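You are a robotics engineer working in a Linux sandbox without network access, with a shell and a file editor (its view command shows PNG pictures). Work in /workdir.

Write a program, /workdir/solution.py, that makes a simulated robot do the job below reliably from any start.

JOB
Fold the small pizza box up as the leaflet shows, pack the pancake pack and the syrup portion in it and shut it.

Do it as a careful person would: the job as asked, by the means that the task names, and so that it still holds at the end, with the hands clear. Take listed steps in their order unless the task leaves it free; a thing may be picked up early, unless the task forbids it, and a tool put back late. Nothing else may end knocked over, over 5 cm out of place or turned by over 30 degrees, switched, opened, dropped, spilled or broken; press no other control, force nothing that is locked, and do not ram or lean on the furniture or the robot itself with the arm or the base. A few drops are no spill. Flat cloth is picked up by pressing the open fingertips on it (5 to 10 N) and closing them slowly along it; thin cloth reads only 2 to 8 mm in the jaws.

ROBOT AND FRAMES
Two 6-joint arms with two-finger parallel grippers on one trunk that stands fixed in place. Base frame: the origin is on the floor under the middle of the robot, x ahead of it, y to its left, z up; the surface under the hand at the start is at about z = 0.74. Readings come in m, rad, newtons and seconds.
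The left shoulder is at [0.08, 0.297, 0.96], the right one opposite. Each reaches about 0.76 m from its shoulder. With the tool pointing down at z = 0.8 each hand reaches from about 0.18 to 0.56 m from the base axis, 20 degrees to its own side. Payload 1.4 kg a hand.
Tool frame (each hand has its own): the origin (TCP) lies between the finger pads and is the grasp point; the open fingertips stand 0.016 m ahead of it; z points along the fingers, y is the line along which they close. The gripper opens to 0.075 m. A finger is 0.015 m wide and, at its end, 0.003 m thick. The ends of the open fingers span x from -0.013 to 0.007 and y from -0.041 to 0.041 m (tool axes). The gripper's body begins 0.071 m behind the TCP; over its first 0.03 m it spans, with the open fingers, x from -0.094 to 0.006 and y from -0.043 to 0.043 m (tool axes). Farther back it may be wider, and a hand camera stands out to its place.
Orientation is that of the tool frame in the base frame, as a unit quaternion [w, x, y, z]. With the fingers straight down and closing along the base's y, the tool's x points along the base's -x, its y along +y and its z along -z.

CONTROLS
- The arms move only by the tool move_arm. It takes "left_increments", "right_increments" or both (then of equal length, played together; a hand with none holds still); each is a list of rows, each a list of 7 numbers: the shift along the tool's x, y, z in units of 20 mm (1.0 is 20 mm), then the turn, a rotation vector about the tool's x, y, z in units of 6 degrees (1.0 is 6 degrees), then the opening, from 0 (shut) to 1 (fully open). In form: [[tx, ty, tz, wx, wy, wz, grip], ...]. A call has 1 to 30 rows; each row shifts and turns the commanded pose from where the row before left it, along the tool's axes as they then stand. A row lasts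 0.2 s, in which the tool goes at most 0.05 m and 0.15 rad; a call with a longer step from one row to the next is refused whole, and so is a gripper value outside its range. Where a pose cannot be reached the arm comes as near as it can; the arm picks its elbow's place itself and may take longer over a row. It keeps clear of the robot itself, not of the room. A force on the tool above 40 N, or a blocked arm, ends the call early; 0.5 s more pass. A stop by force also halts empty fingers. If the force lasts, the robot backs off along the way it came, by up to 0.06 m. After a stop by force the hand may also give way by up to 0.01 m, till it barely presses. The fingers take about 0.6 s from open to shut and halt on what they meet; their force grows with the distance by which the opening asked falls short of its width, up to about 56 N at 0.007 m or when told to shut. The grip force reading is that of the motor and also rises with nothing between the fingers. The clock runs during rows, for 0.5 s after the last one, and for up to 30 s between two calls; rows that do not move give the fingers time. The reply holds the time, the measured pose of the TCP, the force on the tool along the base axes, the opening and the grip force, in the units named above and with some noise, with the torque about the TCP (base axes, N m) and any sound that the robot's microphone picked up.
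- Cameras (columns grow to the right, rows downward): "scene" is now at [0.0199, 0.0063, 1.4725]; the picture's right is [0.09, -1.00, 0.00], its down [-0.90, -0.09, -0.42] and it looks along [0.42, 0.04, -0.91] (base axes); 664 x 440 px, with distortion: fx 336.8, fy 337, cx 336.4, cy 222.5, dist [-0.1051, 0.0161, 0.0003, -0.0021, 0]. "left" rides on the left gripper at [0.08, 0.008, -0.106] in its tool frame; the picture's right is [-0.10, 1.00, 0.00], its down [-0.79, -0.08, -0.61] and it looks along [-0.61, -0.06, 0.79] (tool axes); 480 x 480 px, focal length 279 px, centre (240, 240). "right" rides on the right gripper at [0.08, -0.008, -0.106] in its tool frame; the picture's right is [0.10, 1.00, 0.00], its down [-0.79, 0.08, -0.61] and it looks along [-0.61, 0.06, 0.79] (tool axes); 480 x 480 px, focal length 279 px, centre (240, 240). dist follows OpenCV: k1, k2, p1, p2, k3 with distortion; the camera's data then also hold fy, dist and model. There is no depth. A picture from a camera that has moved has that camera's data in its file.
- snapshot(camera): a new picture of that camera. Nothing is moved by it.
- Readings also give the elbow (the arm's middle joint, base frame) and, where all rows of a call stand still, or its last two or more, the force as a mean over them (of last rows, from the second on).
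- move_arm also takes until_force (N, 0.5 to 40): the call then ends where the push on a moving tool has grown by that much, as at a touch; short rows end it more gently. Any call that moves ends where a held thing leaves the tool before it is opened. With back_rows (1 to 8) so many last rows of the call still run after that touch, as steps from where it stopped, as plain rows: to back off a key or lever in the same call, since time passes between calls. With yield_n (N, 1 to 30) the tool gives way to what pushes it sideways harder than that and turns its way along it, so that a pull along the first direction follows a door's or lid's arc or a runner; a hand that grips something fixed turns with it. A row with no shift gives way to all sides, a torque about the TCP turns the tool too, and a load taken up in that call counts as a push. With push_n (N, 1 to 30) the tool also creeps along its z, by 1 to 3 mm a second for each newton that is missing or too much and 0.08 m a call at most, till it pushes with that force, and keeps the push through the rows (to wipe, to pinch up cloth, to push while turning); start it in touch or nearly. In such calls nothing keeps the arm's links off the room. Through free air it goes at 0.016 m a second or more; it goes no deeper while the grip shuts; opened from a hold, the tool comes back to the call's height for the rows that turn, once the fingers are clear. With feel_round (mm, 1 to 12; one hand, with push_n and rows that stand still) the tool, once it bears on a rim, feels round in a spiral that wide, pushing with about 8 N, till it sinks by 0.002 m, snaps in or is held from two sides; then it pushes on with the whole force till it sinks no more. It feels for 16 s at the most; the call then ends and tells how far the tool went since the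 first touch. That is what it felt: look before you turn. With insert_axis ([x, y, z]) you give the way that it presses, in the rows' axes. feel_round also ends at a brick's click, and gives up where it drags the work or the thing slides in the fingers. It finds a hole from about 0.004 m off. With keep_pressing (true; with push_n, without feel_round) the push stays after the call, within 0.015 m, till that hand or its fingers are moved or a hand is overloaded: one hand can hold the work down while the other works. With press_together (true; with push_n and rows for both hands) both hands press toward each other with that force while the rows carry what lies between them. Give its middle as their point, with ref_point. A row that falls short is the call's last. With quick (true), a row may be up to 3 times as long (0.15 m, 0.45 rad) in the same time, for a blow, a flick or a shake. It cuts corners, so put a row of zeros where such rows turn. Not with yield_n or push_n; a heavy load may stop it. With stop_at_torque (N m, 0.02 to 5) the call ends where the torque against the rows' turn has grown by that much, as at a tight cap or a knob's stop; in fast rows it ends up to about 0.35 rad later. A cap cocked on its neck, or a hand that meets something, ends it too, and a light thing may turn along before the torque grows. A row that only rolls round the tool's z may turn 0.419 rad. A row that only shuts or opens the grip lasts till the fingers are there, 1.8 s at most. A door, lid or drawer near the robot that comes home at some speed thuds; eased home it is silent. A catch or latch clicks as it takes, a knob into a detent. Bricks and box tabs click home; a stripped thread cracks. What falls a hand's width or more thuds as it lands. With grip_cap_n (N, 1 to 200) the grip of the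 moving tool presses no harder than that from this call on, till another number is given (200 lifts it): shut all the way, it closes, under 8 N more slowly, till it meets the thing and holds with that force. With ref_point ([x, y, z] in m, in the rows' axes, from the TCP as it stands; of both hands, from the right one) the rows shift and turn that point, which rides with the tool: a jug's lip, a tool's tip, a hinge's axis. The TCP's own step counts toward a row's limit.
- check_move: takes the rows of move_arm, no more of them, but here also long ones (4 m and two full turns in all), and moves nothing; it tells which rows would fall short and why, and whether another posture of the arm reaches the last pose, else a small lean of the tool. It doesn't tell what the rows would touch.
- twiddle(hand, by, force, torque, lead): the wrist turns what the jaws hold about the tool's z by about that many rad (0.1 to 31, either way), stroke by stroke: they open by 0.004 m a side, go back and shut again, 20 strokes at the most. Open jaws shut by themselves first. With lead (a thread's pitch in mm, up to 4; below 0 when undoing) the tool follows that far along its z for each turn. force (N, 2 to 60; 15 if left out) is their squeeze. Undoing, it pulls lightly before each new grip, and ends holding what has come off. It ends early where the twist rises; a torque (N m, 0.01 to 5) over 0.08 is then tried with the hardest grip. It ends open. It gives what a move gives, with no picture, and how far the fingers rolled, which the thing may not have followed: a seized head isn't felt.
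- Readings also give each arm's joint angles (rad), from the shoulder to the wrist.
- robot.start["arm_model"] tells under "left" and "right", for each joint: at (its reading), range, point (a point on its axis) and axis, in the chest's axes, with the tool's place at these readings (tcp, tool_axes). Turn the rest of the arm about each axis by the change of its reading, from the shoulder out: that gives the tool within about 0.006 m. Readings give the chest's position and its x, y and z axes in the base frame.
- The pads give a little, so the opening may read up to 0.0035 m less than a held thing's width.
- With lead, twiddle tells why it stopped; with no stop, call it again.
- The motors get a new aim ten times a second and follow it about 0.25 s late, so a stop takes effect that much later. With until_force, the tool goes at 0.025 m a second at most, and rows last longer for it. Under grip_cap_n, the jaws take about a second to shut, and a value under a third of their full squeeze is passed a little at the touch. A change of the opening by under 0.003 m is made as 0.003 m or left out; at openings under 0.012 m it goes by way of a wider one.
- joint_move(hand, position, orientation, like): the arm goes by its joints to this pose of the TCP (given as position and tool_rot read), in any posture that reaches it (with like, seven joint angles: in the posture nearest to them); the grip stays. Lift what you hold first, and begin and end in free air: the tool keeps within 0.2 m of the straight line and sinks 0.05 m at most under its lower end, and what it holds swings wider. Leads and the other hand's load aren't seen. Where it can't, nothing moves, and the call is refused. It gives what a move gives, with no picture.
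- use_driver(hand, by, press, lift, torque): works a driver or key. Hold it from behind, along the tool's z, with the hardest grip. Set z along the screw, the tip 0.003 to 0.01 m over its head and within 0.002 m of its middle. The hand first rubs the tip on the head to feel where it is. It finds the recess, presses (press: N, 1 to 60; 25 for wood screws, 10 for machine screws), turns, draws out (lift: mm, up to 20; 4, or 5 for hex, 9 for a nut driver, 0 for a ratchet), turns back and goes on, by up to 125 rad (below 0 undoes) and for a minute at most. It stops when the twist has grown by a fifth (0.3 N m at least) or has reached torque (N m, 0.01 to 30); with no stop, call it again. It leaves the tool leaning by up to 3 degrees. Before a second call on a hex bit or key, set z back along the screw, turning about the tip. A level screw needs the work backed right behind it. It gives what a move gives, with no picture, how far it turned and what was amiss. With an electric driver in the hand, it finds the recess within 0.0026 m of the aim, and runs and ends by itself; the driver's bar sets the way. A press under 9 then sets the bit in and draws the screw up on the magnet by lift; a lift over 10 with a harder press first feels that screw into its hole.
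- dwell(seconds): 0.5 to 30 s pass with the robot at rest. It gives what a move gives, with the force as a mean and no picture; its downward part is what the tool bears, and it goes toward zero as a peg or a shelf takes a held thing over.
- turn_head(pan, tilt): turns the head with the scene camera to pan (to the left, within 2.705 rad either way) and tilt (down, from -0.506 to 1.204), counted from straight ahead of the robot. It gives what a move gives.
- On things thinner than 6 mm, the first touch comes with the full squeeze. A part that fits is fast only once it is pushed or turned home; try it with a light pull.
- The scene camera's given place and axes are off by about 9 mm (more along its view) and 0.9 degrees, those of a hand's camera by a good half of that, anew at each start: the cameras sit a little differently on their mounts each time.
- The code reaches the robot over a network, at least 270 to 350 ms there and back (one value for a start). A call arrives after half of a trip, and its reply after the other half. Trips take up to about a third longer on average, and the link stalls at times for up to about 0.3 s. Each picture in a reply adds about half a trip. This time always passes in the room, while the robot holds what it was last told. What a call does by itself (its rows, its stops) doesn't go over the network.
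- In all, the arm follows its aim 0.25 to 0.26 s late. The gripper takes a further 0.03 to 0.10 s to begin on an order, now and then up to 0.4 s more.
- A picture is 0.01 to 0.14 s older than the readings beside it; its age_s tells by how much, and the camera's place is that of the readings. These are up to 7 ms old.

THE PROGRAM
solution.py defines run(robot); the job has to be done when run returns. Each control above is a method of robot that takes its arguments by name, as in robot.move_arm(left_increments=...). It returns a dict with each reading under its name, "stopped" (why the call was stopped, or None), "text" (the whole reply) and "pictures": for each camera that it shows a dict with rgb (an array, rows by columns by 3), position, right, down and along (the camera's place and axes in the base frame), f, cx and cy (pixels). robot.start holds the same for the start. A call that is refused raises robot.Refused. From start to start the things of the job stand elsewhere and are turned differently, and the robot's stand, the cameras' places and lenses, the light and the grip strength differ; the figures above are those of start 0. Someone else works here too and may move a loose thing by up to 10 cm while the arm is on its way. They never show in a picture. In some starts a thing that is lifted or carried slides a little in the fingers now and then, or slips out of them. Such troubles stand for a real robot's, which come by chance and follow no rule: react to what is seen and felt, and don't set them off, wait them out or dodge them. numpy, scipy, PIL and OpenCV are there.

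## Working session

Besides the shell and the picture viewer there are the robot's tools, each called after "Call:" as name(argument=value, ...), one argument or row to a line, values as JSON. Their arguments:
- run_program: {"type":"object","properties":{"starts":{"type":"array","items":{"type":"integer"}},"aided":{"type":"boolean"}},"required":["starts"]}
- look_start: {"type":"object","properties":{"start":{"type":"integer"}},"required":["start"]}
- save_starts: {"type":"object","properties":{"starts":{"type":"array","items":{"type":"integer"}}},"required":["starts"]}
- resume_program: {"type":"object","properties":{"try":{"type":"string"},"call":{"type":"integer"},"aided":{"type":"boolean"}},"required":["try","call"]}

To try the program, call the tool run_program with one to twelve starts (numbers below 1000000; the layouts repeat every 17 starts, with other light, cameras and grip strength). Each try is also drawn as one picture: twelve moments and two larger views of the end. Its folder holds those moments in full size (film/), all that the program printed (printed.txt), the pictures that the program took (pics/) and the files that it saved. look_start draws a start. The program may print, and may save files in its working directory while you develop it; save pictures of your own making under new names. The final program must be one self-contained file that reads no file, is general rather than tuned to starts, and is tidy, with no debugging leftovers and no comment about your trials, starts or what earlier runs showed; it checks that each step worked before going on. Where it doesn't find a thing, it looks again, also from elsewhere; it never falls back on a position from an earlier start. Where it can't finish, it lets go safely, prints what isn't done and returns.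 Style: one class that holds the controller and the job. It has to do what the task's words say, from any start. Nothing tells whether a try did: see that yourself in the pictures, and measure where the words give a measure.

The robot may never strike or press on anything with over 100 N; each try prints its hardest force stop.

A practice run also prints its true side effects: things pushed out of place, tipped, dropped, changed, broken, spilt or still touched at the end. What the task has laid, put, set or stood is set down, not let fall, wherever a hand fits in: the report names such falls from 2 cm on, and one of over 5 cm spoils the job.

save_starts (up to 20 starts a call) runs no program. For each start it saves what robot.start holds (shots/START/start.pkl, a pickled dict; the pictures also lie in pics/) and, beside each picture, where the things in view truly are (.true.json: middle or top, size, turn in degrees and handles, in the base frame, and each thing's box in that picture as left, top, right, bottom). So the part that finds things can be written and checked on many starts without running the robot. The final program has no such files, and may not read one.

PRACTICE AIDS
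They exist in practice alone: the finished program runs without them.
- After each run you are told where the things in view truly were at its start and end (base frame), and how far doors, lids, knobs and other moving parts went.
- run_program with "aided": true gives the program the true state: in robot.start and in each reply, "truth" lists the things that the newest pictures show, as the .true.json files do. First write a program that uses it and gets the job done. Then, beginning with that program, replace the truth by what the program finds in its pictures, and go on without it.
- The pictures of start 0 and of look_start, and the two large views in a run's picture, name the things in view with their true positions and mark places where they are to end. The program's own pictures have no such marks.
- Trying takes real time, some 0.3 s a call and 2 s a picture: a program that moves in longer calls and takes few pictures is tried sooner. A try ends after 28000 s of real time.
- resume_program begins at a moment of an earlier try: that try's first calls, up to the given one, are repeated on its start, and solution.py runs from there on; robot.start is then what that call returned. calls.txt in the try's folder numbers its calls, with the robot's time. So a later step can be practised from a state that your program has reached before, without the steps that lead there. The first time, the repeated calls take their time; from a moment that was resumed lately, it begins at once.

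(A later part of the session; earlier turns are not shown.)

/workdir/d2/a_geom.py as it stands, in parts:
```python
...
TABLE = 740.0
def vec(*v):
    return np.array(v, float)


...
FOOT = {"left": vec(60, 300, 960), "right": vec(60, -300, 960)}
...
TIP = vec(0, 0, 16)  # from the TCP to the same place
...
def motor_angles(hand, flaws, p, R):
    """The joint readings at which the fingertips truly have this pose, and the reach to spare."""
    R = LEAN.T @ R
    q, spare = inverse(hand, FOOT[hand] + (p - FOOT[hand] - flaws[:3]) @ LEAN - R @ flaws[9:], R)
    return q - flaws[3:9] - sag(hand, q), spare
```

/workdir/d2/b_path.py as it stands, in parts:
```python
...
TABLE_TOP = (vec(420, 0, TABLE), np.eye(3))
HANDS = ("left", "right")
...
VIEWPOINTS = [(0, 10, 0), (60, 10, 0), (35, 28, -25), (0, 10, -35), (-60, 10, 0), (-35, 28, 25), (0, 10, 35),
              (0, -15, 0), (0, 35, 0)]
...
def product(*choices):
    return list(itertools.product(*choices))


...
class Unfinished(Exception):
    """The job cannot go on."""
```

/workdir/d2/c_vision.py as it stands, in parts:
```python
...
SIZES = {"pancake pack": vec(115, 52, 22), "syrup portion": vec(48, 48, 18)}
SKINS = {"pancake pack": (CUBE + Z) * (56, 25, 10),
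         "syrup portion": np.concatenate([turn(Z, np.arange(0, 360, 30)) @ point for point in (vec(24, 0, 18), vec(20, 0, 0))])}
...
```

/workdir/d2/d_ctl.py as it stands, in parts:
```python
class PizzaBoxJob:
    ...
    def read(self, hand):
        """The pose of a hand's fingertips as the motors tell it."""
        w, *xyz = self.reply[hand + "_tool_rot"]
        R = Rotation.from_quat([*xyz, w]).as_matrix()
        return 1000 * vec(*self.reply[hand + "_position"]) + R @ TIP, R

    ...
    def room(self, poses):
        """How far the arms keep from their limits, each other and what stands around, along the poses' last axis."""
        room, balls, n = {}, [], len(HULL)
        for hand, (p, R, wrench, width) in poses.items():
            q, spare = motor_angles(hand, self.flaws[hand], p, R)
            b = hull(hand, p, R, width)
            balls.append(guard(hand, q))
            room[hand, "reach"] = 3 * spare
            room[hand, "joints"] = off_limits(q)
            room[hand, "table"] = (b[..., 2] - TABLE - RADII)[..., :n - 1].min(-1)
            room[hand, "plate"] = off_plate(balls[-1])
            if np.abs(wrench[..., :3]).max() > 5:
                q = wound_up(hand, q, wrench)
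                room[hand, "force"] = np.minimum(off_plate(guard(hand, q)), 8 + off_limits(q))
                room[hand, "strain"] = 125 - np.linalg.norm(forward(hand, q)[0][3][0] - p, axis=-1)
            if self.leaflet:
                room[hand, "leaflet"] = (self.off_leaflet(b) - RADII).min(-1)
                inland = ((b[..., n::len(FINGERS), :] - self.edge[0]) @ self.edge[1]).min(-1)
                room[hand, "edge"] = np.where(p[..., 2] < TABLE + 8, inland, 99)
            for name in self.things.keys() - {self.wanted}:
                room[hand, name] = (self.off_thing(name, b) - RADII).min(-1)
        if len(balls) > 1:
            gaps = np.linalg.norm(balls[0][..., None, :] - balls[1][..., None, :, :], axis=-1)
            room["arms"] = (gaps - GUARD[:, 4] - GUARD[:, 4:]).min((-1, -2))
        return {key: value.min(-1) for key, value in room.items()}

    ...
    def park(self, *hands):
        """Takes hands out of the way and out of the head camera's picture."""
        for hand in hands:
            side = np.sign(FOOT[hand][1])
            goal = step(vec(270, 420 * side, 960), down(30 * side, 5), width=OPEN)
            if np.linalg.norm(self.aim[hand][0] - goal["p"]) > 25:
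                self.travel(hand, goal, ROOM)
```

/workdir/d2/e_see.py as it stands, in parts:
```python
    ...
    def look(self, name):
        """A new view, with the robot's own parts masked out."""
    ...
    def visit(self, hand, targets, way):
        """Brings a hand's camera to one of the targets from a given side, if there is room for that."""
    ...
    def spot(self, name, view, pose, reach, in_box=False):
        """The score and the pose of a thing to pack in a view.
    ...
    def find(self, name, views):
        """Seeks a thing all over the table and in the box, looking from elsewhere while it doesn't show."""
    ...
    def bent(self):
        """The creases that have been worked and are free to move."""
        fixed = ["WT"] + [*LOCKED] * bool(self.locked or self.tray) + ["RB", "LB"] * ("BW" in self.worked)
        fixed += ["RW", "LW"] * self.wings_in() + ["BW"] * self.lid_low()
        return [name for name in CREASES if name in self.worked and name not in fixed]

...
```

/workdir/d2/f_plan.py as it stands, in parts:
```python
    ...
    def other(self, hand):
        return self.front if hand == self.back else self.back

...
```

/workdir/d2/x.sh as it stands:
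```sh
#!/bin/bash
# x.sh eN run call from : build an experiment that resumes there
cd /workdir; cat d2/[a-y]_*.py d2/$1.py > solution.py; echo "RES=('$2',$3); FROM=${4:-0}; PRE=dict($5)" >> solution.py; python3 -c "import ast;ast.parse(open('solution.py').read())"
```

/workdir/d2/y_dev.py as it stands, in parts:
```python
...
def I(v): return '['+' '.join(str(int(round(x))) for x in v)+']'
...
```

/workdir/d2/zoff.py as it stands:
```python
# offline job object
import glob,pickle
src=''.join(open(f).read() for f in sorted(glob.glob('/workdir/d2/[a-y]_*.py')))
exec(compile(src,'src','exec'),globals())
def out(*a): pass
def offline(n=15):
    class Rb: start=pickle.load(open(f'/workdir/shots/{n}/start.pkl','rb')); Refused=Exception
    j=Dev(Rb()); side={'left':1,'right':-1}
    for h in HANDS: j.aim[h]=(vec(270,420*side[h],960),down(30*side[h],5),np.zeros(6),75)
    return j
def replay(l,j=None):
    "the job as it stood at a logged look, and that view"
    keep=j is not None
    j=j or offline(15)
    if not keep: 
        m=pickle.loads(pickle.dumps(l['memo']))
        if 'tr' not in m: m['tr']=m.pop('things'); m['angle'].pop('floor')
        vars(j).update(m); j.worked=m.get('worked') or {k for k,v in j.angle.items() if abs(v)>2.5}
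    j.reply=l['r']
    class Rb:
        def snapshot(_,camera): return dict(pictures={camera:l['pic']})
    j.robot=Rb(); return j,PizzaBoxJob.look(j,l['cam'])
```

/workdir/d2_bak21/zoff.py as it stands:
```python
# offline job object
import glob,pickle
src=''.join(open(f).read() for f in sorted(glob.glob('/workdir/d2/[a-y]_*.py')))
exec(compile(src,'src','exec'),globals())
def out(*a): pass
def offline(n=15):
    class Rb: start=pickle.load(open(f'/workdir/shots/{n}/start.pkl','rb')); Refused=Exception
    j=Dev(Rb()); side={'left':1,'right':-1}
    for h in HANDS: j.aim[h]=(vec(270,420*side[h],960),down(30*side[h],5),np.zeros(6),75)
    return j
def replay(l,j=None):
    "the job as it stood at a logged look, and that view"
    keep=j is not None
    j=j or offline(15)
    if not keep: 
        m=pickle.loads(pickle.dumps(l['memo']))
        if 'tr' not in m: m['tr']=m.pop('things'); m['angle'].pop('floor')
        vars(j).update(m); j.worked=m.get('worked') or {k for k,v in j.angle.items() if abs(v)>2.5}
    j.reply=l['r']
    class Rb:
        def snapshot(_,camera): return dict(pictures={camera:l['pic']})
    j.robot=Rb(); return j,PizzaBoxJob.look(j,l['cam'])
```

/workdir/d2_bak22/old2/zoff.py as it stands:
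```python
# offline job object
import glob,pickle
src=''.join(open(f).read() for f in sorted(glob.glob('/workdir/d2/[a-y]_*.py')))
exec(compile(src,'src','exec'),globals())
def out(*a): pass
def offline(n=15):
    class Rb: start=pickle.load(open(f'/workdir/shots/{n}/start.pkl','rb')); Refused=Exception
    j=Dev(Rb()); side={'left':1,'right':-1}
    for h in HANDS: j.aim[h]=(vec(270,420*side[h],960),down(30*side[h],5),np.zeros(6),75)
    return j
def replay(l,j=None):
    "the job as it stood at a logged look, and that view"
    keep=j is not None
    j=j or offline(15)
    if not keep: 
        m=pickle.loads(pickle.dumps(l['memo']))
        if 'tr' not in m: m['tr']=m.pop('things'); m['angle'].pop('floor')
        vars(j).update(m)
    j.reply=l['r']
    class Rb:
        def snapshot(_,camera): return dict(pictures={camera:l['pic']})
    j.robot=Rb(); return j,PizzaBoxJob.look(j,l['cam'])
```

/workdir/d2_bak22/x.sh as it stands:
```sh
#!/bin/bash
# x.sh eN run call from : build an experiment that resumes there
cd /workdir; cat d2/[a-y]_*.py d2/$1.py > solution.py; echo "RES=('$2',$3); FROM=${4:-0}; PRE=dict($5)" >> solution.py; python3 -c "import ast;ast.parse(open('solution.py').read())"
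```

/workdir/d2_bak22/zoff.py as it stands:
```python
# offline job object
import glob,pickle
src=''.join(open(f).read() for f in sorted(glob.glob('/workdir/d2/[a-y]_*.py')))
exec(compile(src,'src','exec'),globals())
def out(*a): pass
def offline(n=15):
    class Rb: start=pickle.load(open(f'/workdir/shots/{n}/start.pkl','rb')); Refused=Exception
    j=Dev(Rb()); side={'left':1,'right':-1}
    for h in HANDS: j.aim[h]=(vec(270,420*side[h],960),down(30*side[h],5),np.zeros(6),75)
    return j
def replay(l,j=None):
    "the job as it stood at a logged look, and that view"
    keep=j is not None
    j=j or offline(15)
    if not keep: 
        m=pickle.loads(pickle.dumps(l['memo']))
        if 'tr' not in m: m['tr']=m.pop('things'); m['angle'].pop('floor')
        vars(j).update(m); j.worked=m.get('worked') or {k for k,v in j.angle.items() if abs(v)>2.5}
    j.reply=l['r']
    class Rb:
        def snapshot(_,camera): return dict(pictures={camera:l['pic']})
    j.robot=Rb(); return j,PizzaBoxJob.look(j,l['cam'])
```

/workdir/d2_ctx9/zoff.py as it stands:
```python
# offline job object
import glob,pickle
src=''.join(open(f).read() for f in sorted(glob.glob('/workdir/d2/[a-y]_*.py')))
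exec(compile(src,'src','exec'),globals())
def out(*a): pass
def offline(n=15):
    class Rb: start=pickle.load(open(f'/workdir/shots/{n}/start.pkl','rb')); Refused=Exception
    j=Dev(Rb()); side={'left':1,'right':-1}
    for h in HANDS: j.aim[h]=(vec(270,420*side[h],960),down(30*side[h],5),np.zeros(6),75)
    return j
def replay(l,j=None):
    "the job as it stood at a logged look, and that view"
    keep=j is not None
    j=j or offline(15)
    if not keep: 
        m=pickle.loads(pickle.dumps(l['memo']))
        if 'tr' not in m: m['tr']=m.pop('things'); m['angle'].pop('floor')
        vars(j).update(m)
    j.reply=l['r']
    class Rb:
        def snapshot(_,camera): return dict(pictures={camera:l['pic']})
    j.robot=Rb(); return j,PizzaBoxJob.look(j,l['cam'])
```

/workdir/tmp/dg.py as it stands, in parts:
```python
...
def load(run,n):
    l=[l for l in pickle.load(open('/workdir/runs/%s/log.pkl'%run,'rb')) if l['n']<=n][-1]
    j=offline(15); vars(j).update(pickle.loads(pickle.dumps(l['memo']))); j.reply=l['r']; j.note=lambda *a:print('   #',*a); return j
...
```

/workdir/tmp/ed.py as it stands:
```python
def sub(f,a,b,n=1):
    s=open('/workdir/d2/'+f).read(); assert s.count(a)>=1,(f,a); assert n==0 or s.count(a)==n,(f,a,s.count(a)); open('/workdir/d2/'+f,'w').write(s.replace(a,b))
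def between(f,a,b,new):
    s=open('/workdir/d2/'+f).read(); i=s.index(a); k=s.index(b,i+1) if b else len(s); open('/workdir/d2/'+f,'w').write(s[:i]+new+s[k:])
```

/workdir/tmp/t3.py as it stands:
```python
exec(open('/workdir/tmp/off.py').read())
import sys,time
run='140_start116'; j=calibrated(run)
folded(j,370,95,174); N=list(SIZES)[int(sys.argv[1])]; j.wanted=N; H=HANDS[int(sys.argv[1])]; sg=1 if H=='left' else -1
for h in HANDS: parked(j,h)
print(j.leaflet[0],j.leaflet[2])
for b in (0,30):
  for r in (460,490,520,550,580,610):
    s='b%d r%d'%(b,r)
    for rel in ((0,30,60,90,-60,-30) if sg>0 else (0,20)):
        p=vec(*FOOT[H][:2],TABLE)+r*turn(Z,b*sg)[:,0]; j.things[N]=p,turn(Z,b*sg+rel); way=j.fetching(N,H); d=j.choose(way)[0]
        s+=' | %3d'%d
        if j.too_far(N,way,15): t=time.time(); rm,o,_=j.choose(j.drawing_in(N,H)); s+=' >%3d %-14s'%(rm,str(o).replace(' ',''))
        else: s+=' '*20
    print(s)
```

View /workdir/runs/142_start116/film.png

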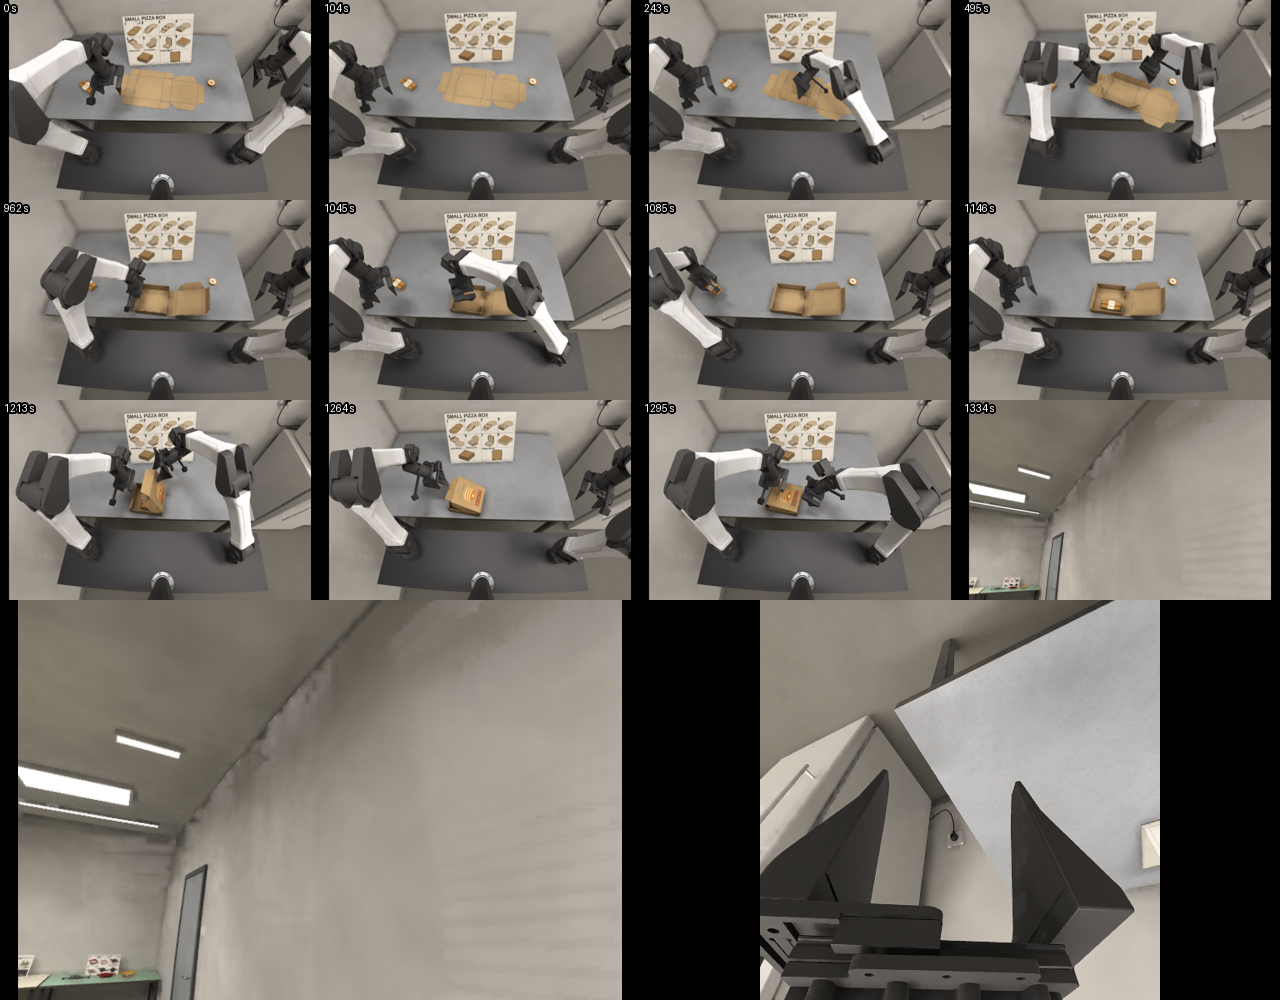

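```bash
cd /workdir && python3 - <<'E'
exec(open('/workdir/tmp/ed.py').read())
between('e_see.py','    def find(','    def bent(','''    def find(self, name, views):
        """Seeks a thing all over the table and in the box, looking from elsewhere while it doesn't show clearly."""
        self.things.pop(name, None)
        places = [(TABLE_TOP, 700)] + [(self.box, 110, True)] * self.locked
        best = lambda views: max((self.spot(name, view, *place) for view in views for place in places), key=lambda found: found[0])
        score, (p, R) = best(views)
        targets = [p] * int(score > 0.42) + [self.box[0]] * self.locked + [vec(420, y, TABLE) for y in (380, -380, 150, -150, 520, -520)]
        lookouts = product(targets, VIEWPOINTS[:2] + VIEWPOINTS[-1:], HANDS)
        while score <= 0.55:
            if not lookouts:
                raise Unfinished(f"the {name} is not to be seen")
            target, way, hand = lookouts.pop(0)
            self.park(self.other(hand))
            if self.visit(hand, [target], way):
                score, (p, R) = best([self.look("scene"), self.look(hand)])
        inside = (p - self.box[0]) @ self.box[1], self.box[1].T @ R
        if self.locked and (np.abs(inside[0] + SKINS[name] @ inside[1].T - 8 * Y) < (73, 77, 50)).all():
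            self.packed[name] = inside
        else:
            self.things[name] = p, R

''')
E
grep -n "self.locked = \|self.locked=" d2/*.py; d2/x.sh e6 140_start116 393 12 "o=(13,30,0)"
```

```text
d2/d_ctl.py:12:        self.calibrated = self.locked = self.jolted = self.shut = False
d2/g_job.py:215:        self.locked = self.angle["FW"] > 80
```

Call:
resume_program(
  try="140_start116",
  call=393,
  aided=true,
)

```text
start 116: the program ran to its end; ended at 1050 s after 20 calls; force stops 0; side effects: none; picture: runs/143_start116/film.png
truly, at the start (base frame, m): small pizza box middle [0.474, 0.093, 0.741], turned 173.0 degrees; pancake pack middle [0.472, 0.487, 0.751], turned -125.0 degrees; small pizza box inside top [0.474, 0.091, 0.743], turned 173.0 degrees; syrup portion middle [0.507, -0.298, 0.749], turned 35.0 degrees; small pizza box right front ear middle [0.382, 0.218, 0.741], turned to -0.0 degrees (shut 90.0, open 0.0); small pizza box right side middle [0.368, 0.106, 0.741], turned to -0.0 degrees (shut 90.0, open 0.0); small pizza box front wall middle [0.488, 0.204, 0.741], turned to -0.0 degrees (shut 90.0, open 0.0); small pizza box wall top middle [0.492, 0.233, 0.741], turned to -0.0 degrees (shut 90.0, open 0.0); small pizza box inner wall middle [0.496, 0.261, 0.741], turned to -0.0 degrees (shut 90.0, open 0.0); small pizza box right back ear middle [0.354, -0.004, 0.741], turned to 0.0 degrees (shut 90.0, open 0.0); small pizza box lid flap middle [0.433, -0.226, 0.741], turned to 0.0 degrees (shut 90.0, open 0.0); small pizza box left front ear middle [0.594, 0.191, 0.741], turned to -0.0 degrees (shut 90.0, open 0.0); small pizza box back wall middle [0.46, -0.019, 0.741], turned to -0.0 degrees (shut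 90.0, open 0.0); small pizza box left side middle [0.58, 0.079, 0.741], turned to -0.0 degrees (shut 90.0, open 0.0); small pizza box right lid wing middle [0.35, -0.116, 0.741], turned to 0.0 degrees (shut 90.0, open 0.0); small pizza box lid middle [0.446, -0.125, 0.741], turned to 0.0 degrees (shut 90.0, open 0.0)
truly, at the end (base frame, m): small pizza box middle [0.365, 0.09, 0.741], turned 174.0 degrees; pancake pack middle [0.332, 0.082, 0.754], turned 83.0 degrees; small pizza box inside top [0.365, 0.089, 0.743], turned 174.0 degrees; syrup portion middle [0.507, -0.298, 0.749], turned 35.0 degrees; small pizza box lid flap middle [0.336, -0.196, 0.844], turned to 57.4 degrees (shut 90.0, open 0.0); small pizza box wall top middle [0.374, 0.173, 0.793], turned to 80.5 degrees (shut 90.0, open 0.0); small pizza box inner wall middle [0.373, 0.17, 0.768], turned to 98.6 degrees (shut 90.0, open 0.0); small pizza box right lid wing middle [0.26, -0.105, 0.811], turned to 66.5 degrees (shut 90.0, open 0.0); small pizza box lid middle [0.344, -0.118, 0.793], turned to -1.6 degrees (shut 90.0, open 0.0); small pizza box right side middle [0.284, 0.099, 0.767], turned to 88.8 degrees (shut 90.0, open 0.0); small pizza box left lid wing middle [0.43, -0.123, 0.81], turned to 63.3 degrees (shut 90.0, open 0.0); small pizza box left side middle [0.447, 0.082, 0.767], turned to 88.8 degrees (shut 90.0, open 0.0)
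truly, parts that move: small pizza box right front ear turns from 90 (shut) to 0 (open) degrees: -0 at the start, -0 to 89.6 on the way, 89.6 at the end; small pizza box right side turns from 90 (shut) to 0 (open) degrees: -0 at the start, -0 to 88.8 on the way, 88.8 at the end; small pizza box front wall turns from 90 (shut) to 0 (open) degrees: -0 at the start, -0 to -0 on the way, -0 at the end; small pizza box wall top turns from 90 (shut) to 0 (open) degrees: -0 at the start, -0 to 80.5 on the way, 80.5 at the end; small pizza box inner wall turns from 90 (shut) to 0 (open) degrees: -0 at the start, -0 to 98.6 on the way, 98.6 at the end; small pizza box right back ear turns from 90 (shut) to 0 (open) degrees: 0 at the start, 0 to 86.7 on the way, 86.7 at the end; small pizza box lid flap turns from 90 (shut) to 0 (open) degrees: 0 at the start, 0 to 57.4 on the way, 57.4 at the end; small pizza box left front ear turns from 90 (shut) to 0 (open) degrees: -0 at the start, -0 to -0 on the way, -0 at the end
```

```bash
cd /workdir; cut -c1-120 runs/143_start116/out.txt | head -40
```

```text
   see[395] box[365 90] y174 RS89 LS89 WT80 IW99 RW66 LW63 FL57 sh0.99 ERR  d[-8 -7] y0.2 pan70
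t 6198.2515988349915
  # == packing the pancake pack 395
   see[396] box[365 90] y174 RS89 LS89 WT80 IW99 RW66 LW63 FL57 sh0.98 ERR  d[-8 -7] y0.2 pan70
  # found pan [-59 -481 0] sT0.52 sB0.13 sT0.73 sB0.14 lT0.79 lB0.00 err5
take[402] l[-60 -480 6] e[-1 0 0] F[1 0 1] w52/6 | box[365 90] y174 RS89 LS89 WT80 IW99 RW66 LW63 FL57  
carry[403] l[-52 -474 72] e[6 6 -19] F[-1 0 1] w52/5 | box[365 90] y174 RS89 LS89 WT80 IW99 RW66 LW63 FL57  
   see[407] box[365 90] y174 RS89 LS89 RF90 RB87 LB85 WT80 IW99 BW24 RW66 LW63 FL57 sh0.99 ERR  d[-8 -6] y0.2 pan508
carry[408] l[30 10 11] e[0 -1 2] F[0 0 -5] w52/5 | box[365 90] y174 RS89 LS89 RF90 RB87 LB85 WT80 IW99 BW24 RW66 LW63 FL
leave[409] l[30 11 102] e[0 0 -2] F[0 0 1] w62/0 | box[365 90] y174 RS89 LS89 RF90 RB87 LB85 WT80 IW99 BW24 RW66 LW63 FL
   see[411] box[365 90] y174 RS89 LS89 RF90 RB87 LB85 WT80 IW99 BW24 RW66 LW63 FL57 sh0.95 ERR  d[-9 -6] y0.1
  # inbox pan [33 14 0] sT0.26 sB0.48 lT0.19 lB0.81 err8
END robot 1038 s, real 49 s, cpu 11 s, calls 411
```

```bash
cd /workdir && python3 - <<'E'
exec(open('/workdir/tmp/off.py').read())
import glob
for f in ['runs/143_start116/log.pkl','runs/142_start116/log.pkl']+sorted(glob.glob('runs/139_start*/log.pkl')):
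    L=pickle.load(open(f,'rb')); o=f[5:-8]
    for l in L:
        m=l['memo']
        if l.get('tag')=='carry' and m['wanted']:
            for h in HANDS:
                if abs(l['r'][h+'_grip_width']*1000-SIZES[m['wanted']][1])<10 and m['aim'][h][0][2]>800:
                    p,R=m['aim'][h][:2]; q,sp=motor_angles(h,m['flaws'][h],p,R); w,*x=l['r'][h+'_tool_rot']; Rr=Rotation.from_quat([*x,w]).as_matrix(); pr=1000*vec(*l['r'][h+'_position'])+Rr@TIP
                    o+=' | %s r%d sp%.0f e%s'%(h[0],np.hypot(*(p-FOOT[h])[:2]),sp,I(pr-m['command'][h][0]))
    print(o)
E
```

```text
143_start116 | l r498 sp6 e[-8 -6 -18]
142_start116 | l r498 sp45 e[-3 -1 -8] | l r399 sp65 e[-2 -1 -4] | r r456 sp118 e[-2 0 -4]
139_start52 | l r381 sp89 e[-1 4 -2] | r r284 sp218 e[-4 0 -3]
139_start53 | l r451 sp38 e[-1 1 -4] | r r376 sp175 e[-3 0 -1]
139_start54 | l r431 sp51 e[-1 -1 -7] | r r348 sp69 e[0 0 -1]
139_start55 | l r321 sp168 e[0 0 -4] | r r497 sp71 e[-1 0 -9]
139_start57 | l r382 sp107 e[-1 -1 -5] | r r329 sp70 e[-4 -1 -3]
139_start58 | l r434 sp61 e[-3 -1 -8] | r r264 sp237 e[-2 0 -3]
139_start59 | l r393 sp74 e[1 -1 -5] | r r464 sp103 e[-3 1 -5]
139_start60 | l r526 sp2 e[-3 -1 -2] | r r404 sp87 e[-1 1 -1]
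139_start61 | l r448 sp34 e[-3 -3 -6] | r r342 sp51 e[0 -1 -4]
139_start62 | l r426 sp90 e[-2 0 -6] | r r367 sp107 e[-3 0 -2]
139_start66 | l r403 sp104 e[0 0 -5] | r r300 sp131 e[-1 1 -6]
139_start67 | l r504 sp15 e[-1 0 -9] | r r508 sp54 e[-4 2 -7]
```

```bash
cd /workdir && python3 - <<'E'
exec(open('/workdir/tmp/ed.py').read())
sub('d_ctl.py','''            room[hand, "reach"] = 3 * spare
''','''            room[hand, "reach"] = (1.5 if self.wanted else 3) * spare  # a laden arm sags when it is stretched
''')
E
python3 tmp/t3.py 0; d2/x.sh e6 140_start116 393 12 "o=(13,30,0)"
```

```text
[758.  43. 866.] [ 15. 210. 148.]
b0 r460 |  33                     |  33                     |  33                     |  33                     |  33                     |  33                    
b0 r490 |  15                     |  15                     |  24                     |   6 > 32 (7,10,180)     |  18                     |  15                    
b0 r520 | -28 > 33 (0,20,0)       | -28 > 29 (0,20,0)       |  22                     | -27 > 31 (13,10,180)    |  16                     | -27 > 30 (0,20,0)      
b0 r550 | -71 > 33 (0,30,0)       | -68 > 30 (0,30,0)       |  16                     | -71 > 12 (13,10,180)    |  14 > 22 (0,40,0)       | -71 > 33 (0,30,0)      
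b0 r580 | -115 > 21 (0,40,0)       | -69 > 18 (-13,30,0)     | -26 > 18 (-13,30,0)     | -115 >-30 (13,10,180)    | -26 > 22 (7,40,0)       | -75 > 24 (0,40,0)      
b0 r610 | -159 > 12 (-13,40,0)     | -70 >  5 (-13,40,0)     | -69 > -2 (-13,40,0)     | -159 >-74 (13,10,180)    | -69 > 14 (13,40,0)      | -76 > 17 (7,40,0)      
b30 r460 |  33                     |  33                     |  33                     |  34                     |  33                     |  33                    
b30 r490 |  20                     |  20                     |  20                     |  10 > 32 (7,10,180)     |  20                     |  20                    
b30 r520 | -23 > 33 (0,20,0)       | -23 > 33 (0,20,0)       |  24                     | -23 > 21 (7,10,180)     |  13 > 33 (0,30,0)       | -23 > 33 (0,20,0)      
b30 r550 | -67 > 33 (0,30,0)       | -66 > 33 (0,30,0)       |  18                     | -66 > 17 (13,20,180)    |  12 > 24 (0,40,0)       | -66 > 33 (0,30,0)      
b30 r580 | -110 > 24 (0,30,0)       | -67 > 24 (0,40,0)       | -24 > 23 (-7,40,0)      | -110 >-25 (13,20,180)    | -18 > 27 (7,40,0)       | -77 > 24 (0,40,0)      
b30 r610 | -154 > 24 (0,40,0)       | -68 > 27 (-7,40,0)      | -67 > 15 (-13,40,0)     | -154 >-69 (13,20,180)    | -62 > 20 (13,40,0)      | -78 > 21 (0,40,0)      
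```

Call:
resume_program(
  try="140_start116",
  call=393,
  aided=true,
)

```text
start 116: the program ran to its end; ended at 1082 s after 31 calls; force stops 0; side effects: none; picture: runs/144_start116/film.png
truly, at the start (base frame, m): small pizza box middle [0.474, 0.093, 0.741], turned 173.0 degrees; pancake pack middle [0.472, 0.487, 0.751], turned -125.0 degrees; small pizza box inside top [0.474, 0.091, 0.743], turned 173.0 degrees; syrup portion middle [0.507, -0.298, 0.749], turned 35.0 degrees; small pizza box right front ear middle [0.382, 0.218, 0.741], turned to -0.0 degrees (shut 90.0, open 0.0); small pizza box right side middle [0.368, 0.106, 0.741], turned to -0.0 degrees (shut 90.0, open 0.0); small pizza box front wall middle [0.488, 0.204, 0.741], turned to -0.0 degrees (shut 90.0, open 0.0); small pizza box wall top middle [0.492, 0.233, 0.741], turned to -0.0 degrees (shut 90.0, open 0.0); small pizza box inner wall middle [0.496, 0.261, 0.741], turned to -0.0 degrees (shut 90.0, open 0.0); small pizza box right back ear middle [0.354, -0.004, 0.741], turned to 0.0 degrees (shut 90.0, open 0.0); small pizza box lid flap middle [0.433, -0.226, 0.741], turned to 0.0 degrees (shut 90.0, open 0.0); small pizza box left front ear middle [0.594, 0.191, 0.741], turned to -0.0 degrees (shut 90.0, open 0.0); small pizza box back wall middle [0.46, -0.019, 0.741], turned to -0.0 degrees (shut 90.0, open 0.0); small pizza box left side middle [0.58, 0.079, 0.741], turned to -0.0 degrees (shut 90.0, open 0.0); small pizza box right lid wing middle [0.35, -0.116, 0.741], turned to 0.0 degrees (shut 90.0, open 0.0); small pizza box lid middle [0.446, -0.125, 0.741], turned to 0.0 degrees (shut 90.0, open 0.0)
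truly, at the end (base frame, m): small pizza box middle [0.365, 0.09, 0.741], turned 174.0 degrees; pancake pack middle [0.333, 0.078, 0.754], turned 85.0 degrees; small pizza box inside top [0.365, 0.089, 0.743], turned 174.0 degrees; syrup portion middle [0.507, -0.298, 0.749], turned 35.0 degrees; small pizza box wall top middle [0.374, 0.173, 0.793], turned to 80.5 degrees (shut 90.0, open 0.0); small pizza box front wall middle [0.374, 0.177, 0.767], turned to 89.5 degrees (shut 90.0, open 0.0); small pizza box inner wall middle [0.373, 0.17, 0.768], turned to 98.6 degrees (shut 90.0, open 0.0); small pizza box right lid wing middle [0.26, -0.105, 0.811], turned to 66.5 degrees (shut 90.0, open 0.0); small pizza box lid middle [0.344, -0.118, 0.793], turned to -1.6 degrees (shut 90.0, open 0.0); small pizza box right side middle [0.284, 0.099, 0.767], turned to 88.8 degrees (shut 90.0, open 0.0); small pizza box left side middle [0.447, 0.082, 0.767], turned to 88.8 degrees (shut 90.0, open 0.0)
truly, parts that move: small pizza box right front ear turns from 90 (shut) to 0 (open) degrees: -0 at the start, -0 to -0 on the way, -0 at the end; small pizza box right side turns from 90 (shut) to 0 (open) degrees: -0 at the start, -0 to 88.8 on the way, 88.8 at the end; small pizza box front wall turns from 90 (shut) to 0 (open) degrees: -0 at the start, -0 to 89.5 on the way, 89.5 at the end; small pizza box wall top turns from 90 (shut) to 0 (open) degrees: -0 at the start, -0 to 80.5 on the way, 80.5 at the end; small pizza box inner wall turns from 90 (shut) to 0 (open) degrees: -0 at the start, -0 to 98.6 on the way, 98.6 at the end; small pizza box right back ear turns from 90 (shut) to 0 (open) degrees: 0 at the start, 0 to 86.7 on the way, 86.7 at the end; small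 pizza box lid flap turns from 90 (shut) to 0 (open) degrees: 0 at the start, 0 to 57.4 on the way, 57.4 at the end; small pizza box left front ear turns from 90 (shut) to 0 (open) degrees: -0 at the start, -0 to -0 on the way, -0 at the end
```

```bash
cd /workdir; cut -c1-110 runs/144_start116/out.txt | head -40
```

```text
   see[395] box[365 90] y174 RS89 LS89 WT80 IW99 RW66 LW63 FL57 sh0.99 ERR  d[-8 -7] y0.2 pan70
t 6401.544623374939
  # == packing the pancake pack 395
   see[396] box[365 90] y174 RS89 LS89 WT80 IW99 RW66 LW63 FL57 sh0.98 ERR  d[-8 -7] y0.2 pan70
  # found pan [-59 -481 0] sT0.52 sB0.13 sT0.73 sB0.14 lT0.79 lB0.00 err5
take[402] l[-60 -481 14] e[-1 0 1] F[1 0 0] w54/4 | box[365 90] y174 RS89 LS89 WT80 IW99 RW66 LW63 FL57  
carry[403] l[-56 -480 92] e[2 1 -6] F[0 -1 1] w54/4 | box[365 90] y174 RS89 LS89 WT80 IW99 RW66 LW63 FL57  
   see[405] box[365 90] y174 RS89 LS89 WT80 IW99 RW66 LW63 FL57 sh0.98 ERR  d[-8 -7] y0.3 pan95
carry[406] l[12 -422 14] e[2 4 1] F[-2 -1 -4] w54/4 | box[365 90] y174 RS89 LS89 WT80 IW99 RW66 LW63 FL57  
leave[407] l[11 -426 107] e[0 0 -1] F[2 1 0] w62/0 | box[365 90] y174 RS89 LS89 WT80 IW99 RW66 LW63 FL57  
   see[408] box[365 90] y174 RS89 LS89 WT80 IW99 RW66 LW63 FL57 sh0.99 ERR  d[-8 -7] y0.2
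  # found pan [16 -421 0] sT0.73 sB0.14 err3
   see[410] box[365 90] y174 RS89 LS89 WT80 IW99 RW66 LW63 FL57 sh0.98 ERR  d[-8 -7] y0.2
  # found pan [16 -421 0] sT0.63 sB0.14 err3
   see[413] box[365 90] y174 RS89 LS89 WT80 IW99 RW66 LW63 FL57 sh0.99 ERR  d[-8 -7] y0.3
take[414] l[15 -421 6] e[0 0 0] F[-1 0 0] w52/6 | box[365 90] y174 RS89 LS89 WT80 IW99 RW66 LW63 FL57  
carry[415] l[16 -420 87] e[1 0 -4] F[0 0 1] w52/6 | box[365 90] y174 RS89 LS89 WT80 IW99 RW66 LW63 FL57  
   see[418] box[365 90] y174 RS89 LS89 RB87 LB85 FW90 WT80 IW99 BW24 RW66 LW63 FL57 sh0.98 ERR  d[-9 -5] y0.2 
carry[419] l[29 12 11] e[-1 1 2] F[-1 2 -5] w52/6 | box[365 90] y174 RS89 LS89 RB87 LB85 FW90 WT80 IW99 BW24 R
leave[420] l[30 12 103] e[0 1 -1] F[0 0 1] w62/0 | box[365 90] y174 RS89 LS89 RB87 LB85 FW90 WT80 IW99 BW24 RW
   see[422] box[365 90] y174 RS89 LS89 RB87 LB85 FW90 WT80 IW99 BW24 RW66 LW63 FL57 sh0.95 ERR  d[-9 -6] y0.2
  # inbox pan [33 14 0] sT0.26 sB0.47 lT0.18 lB0.80 err9
END robot 1070 s, real 79 s, cpu 20 s, calls 422
```

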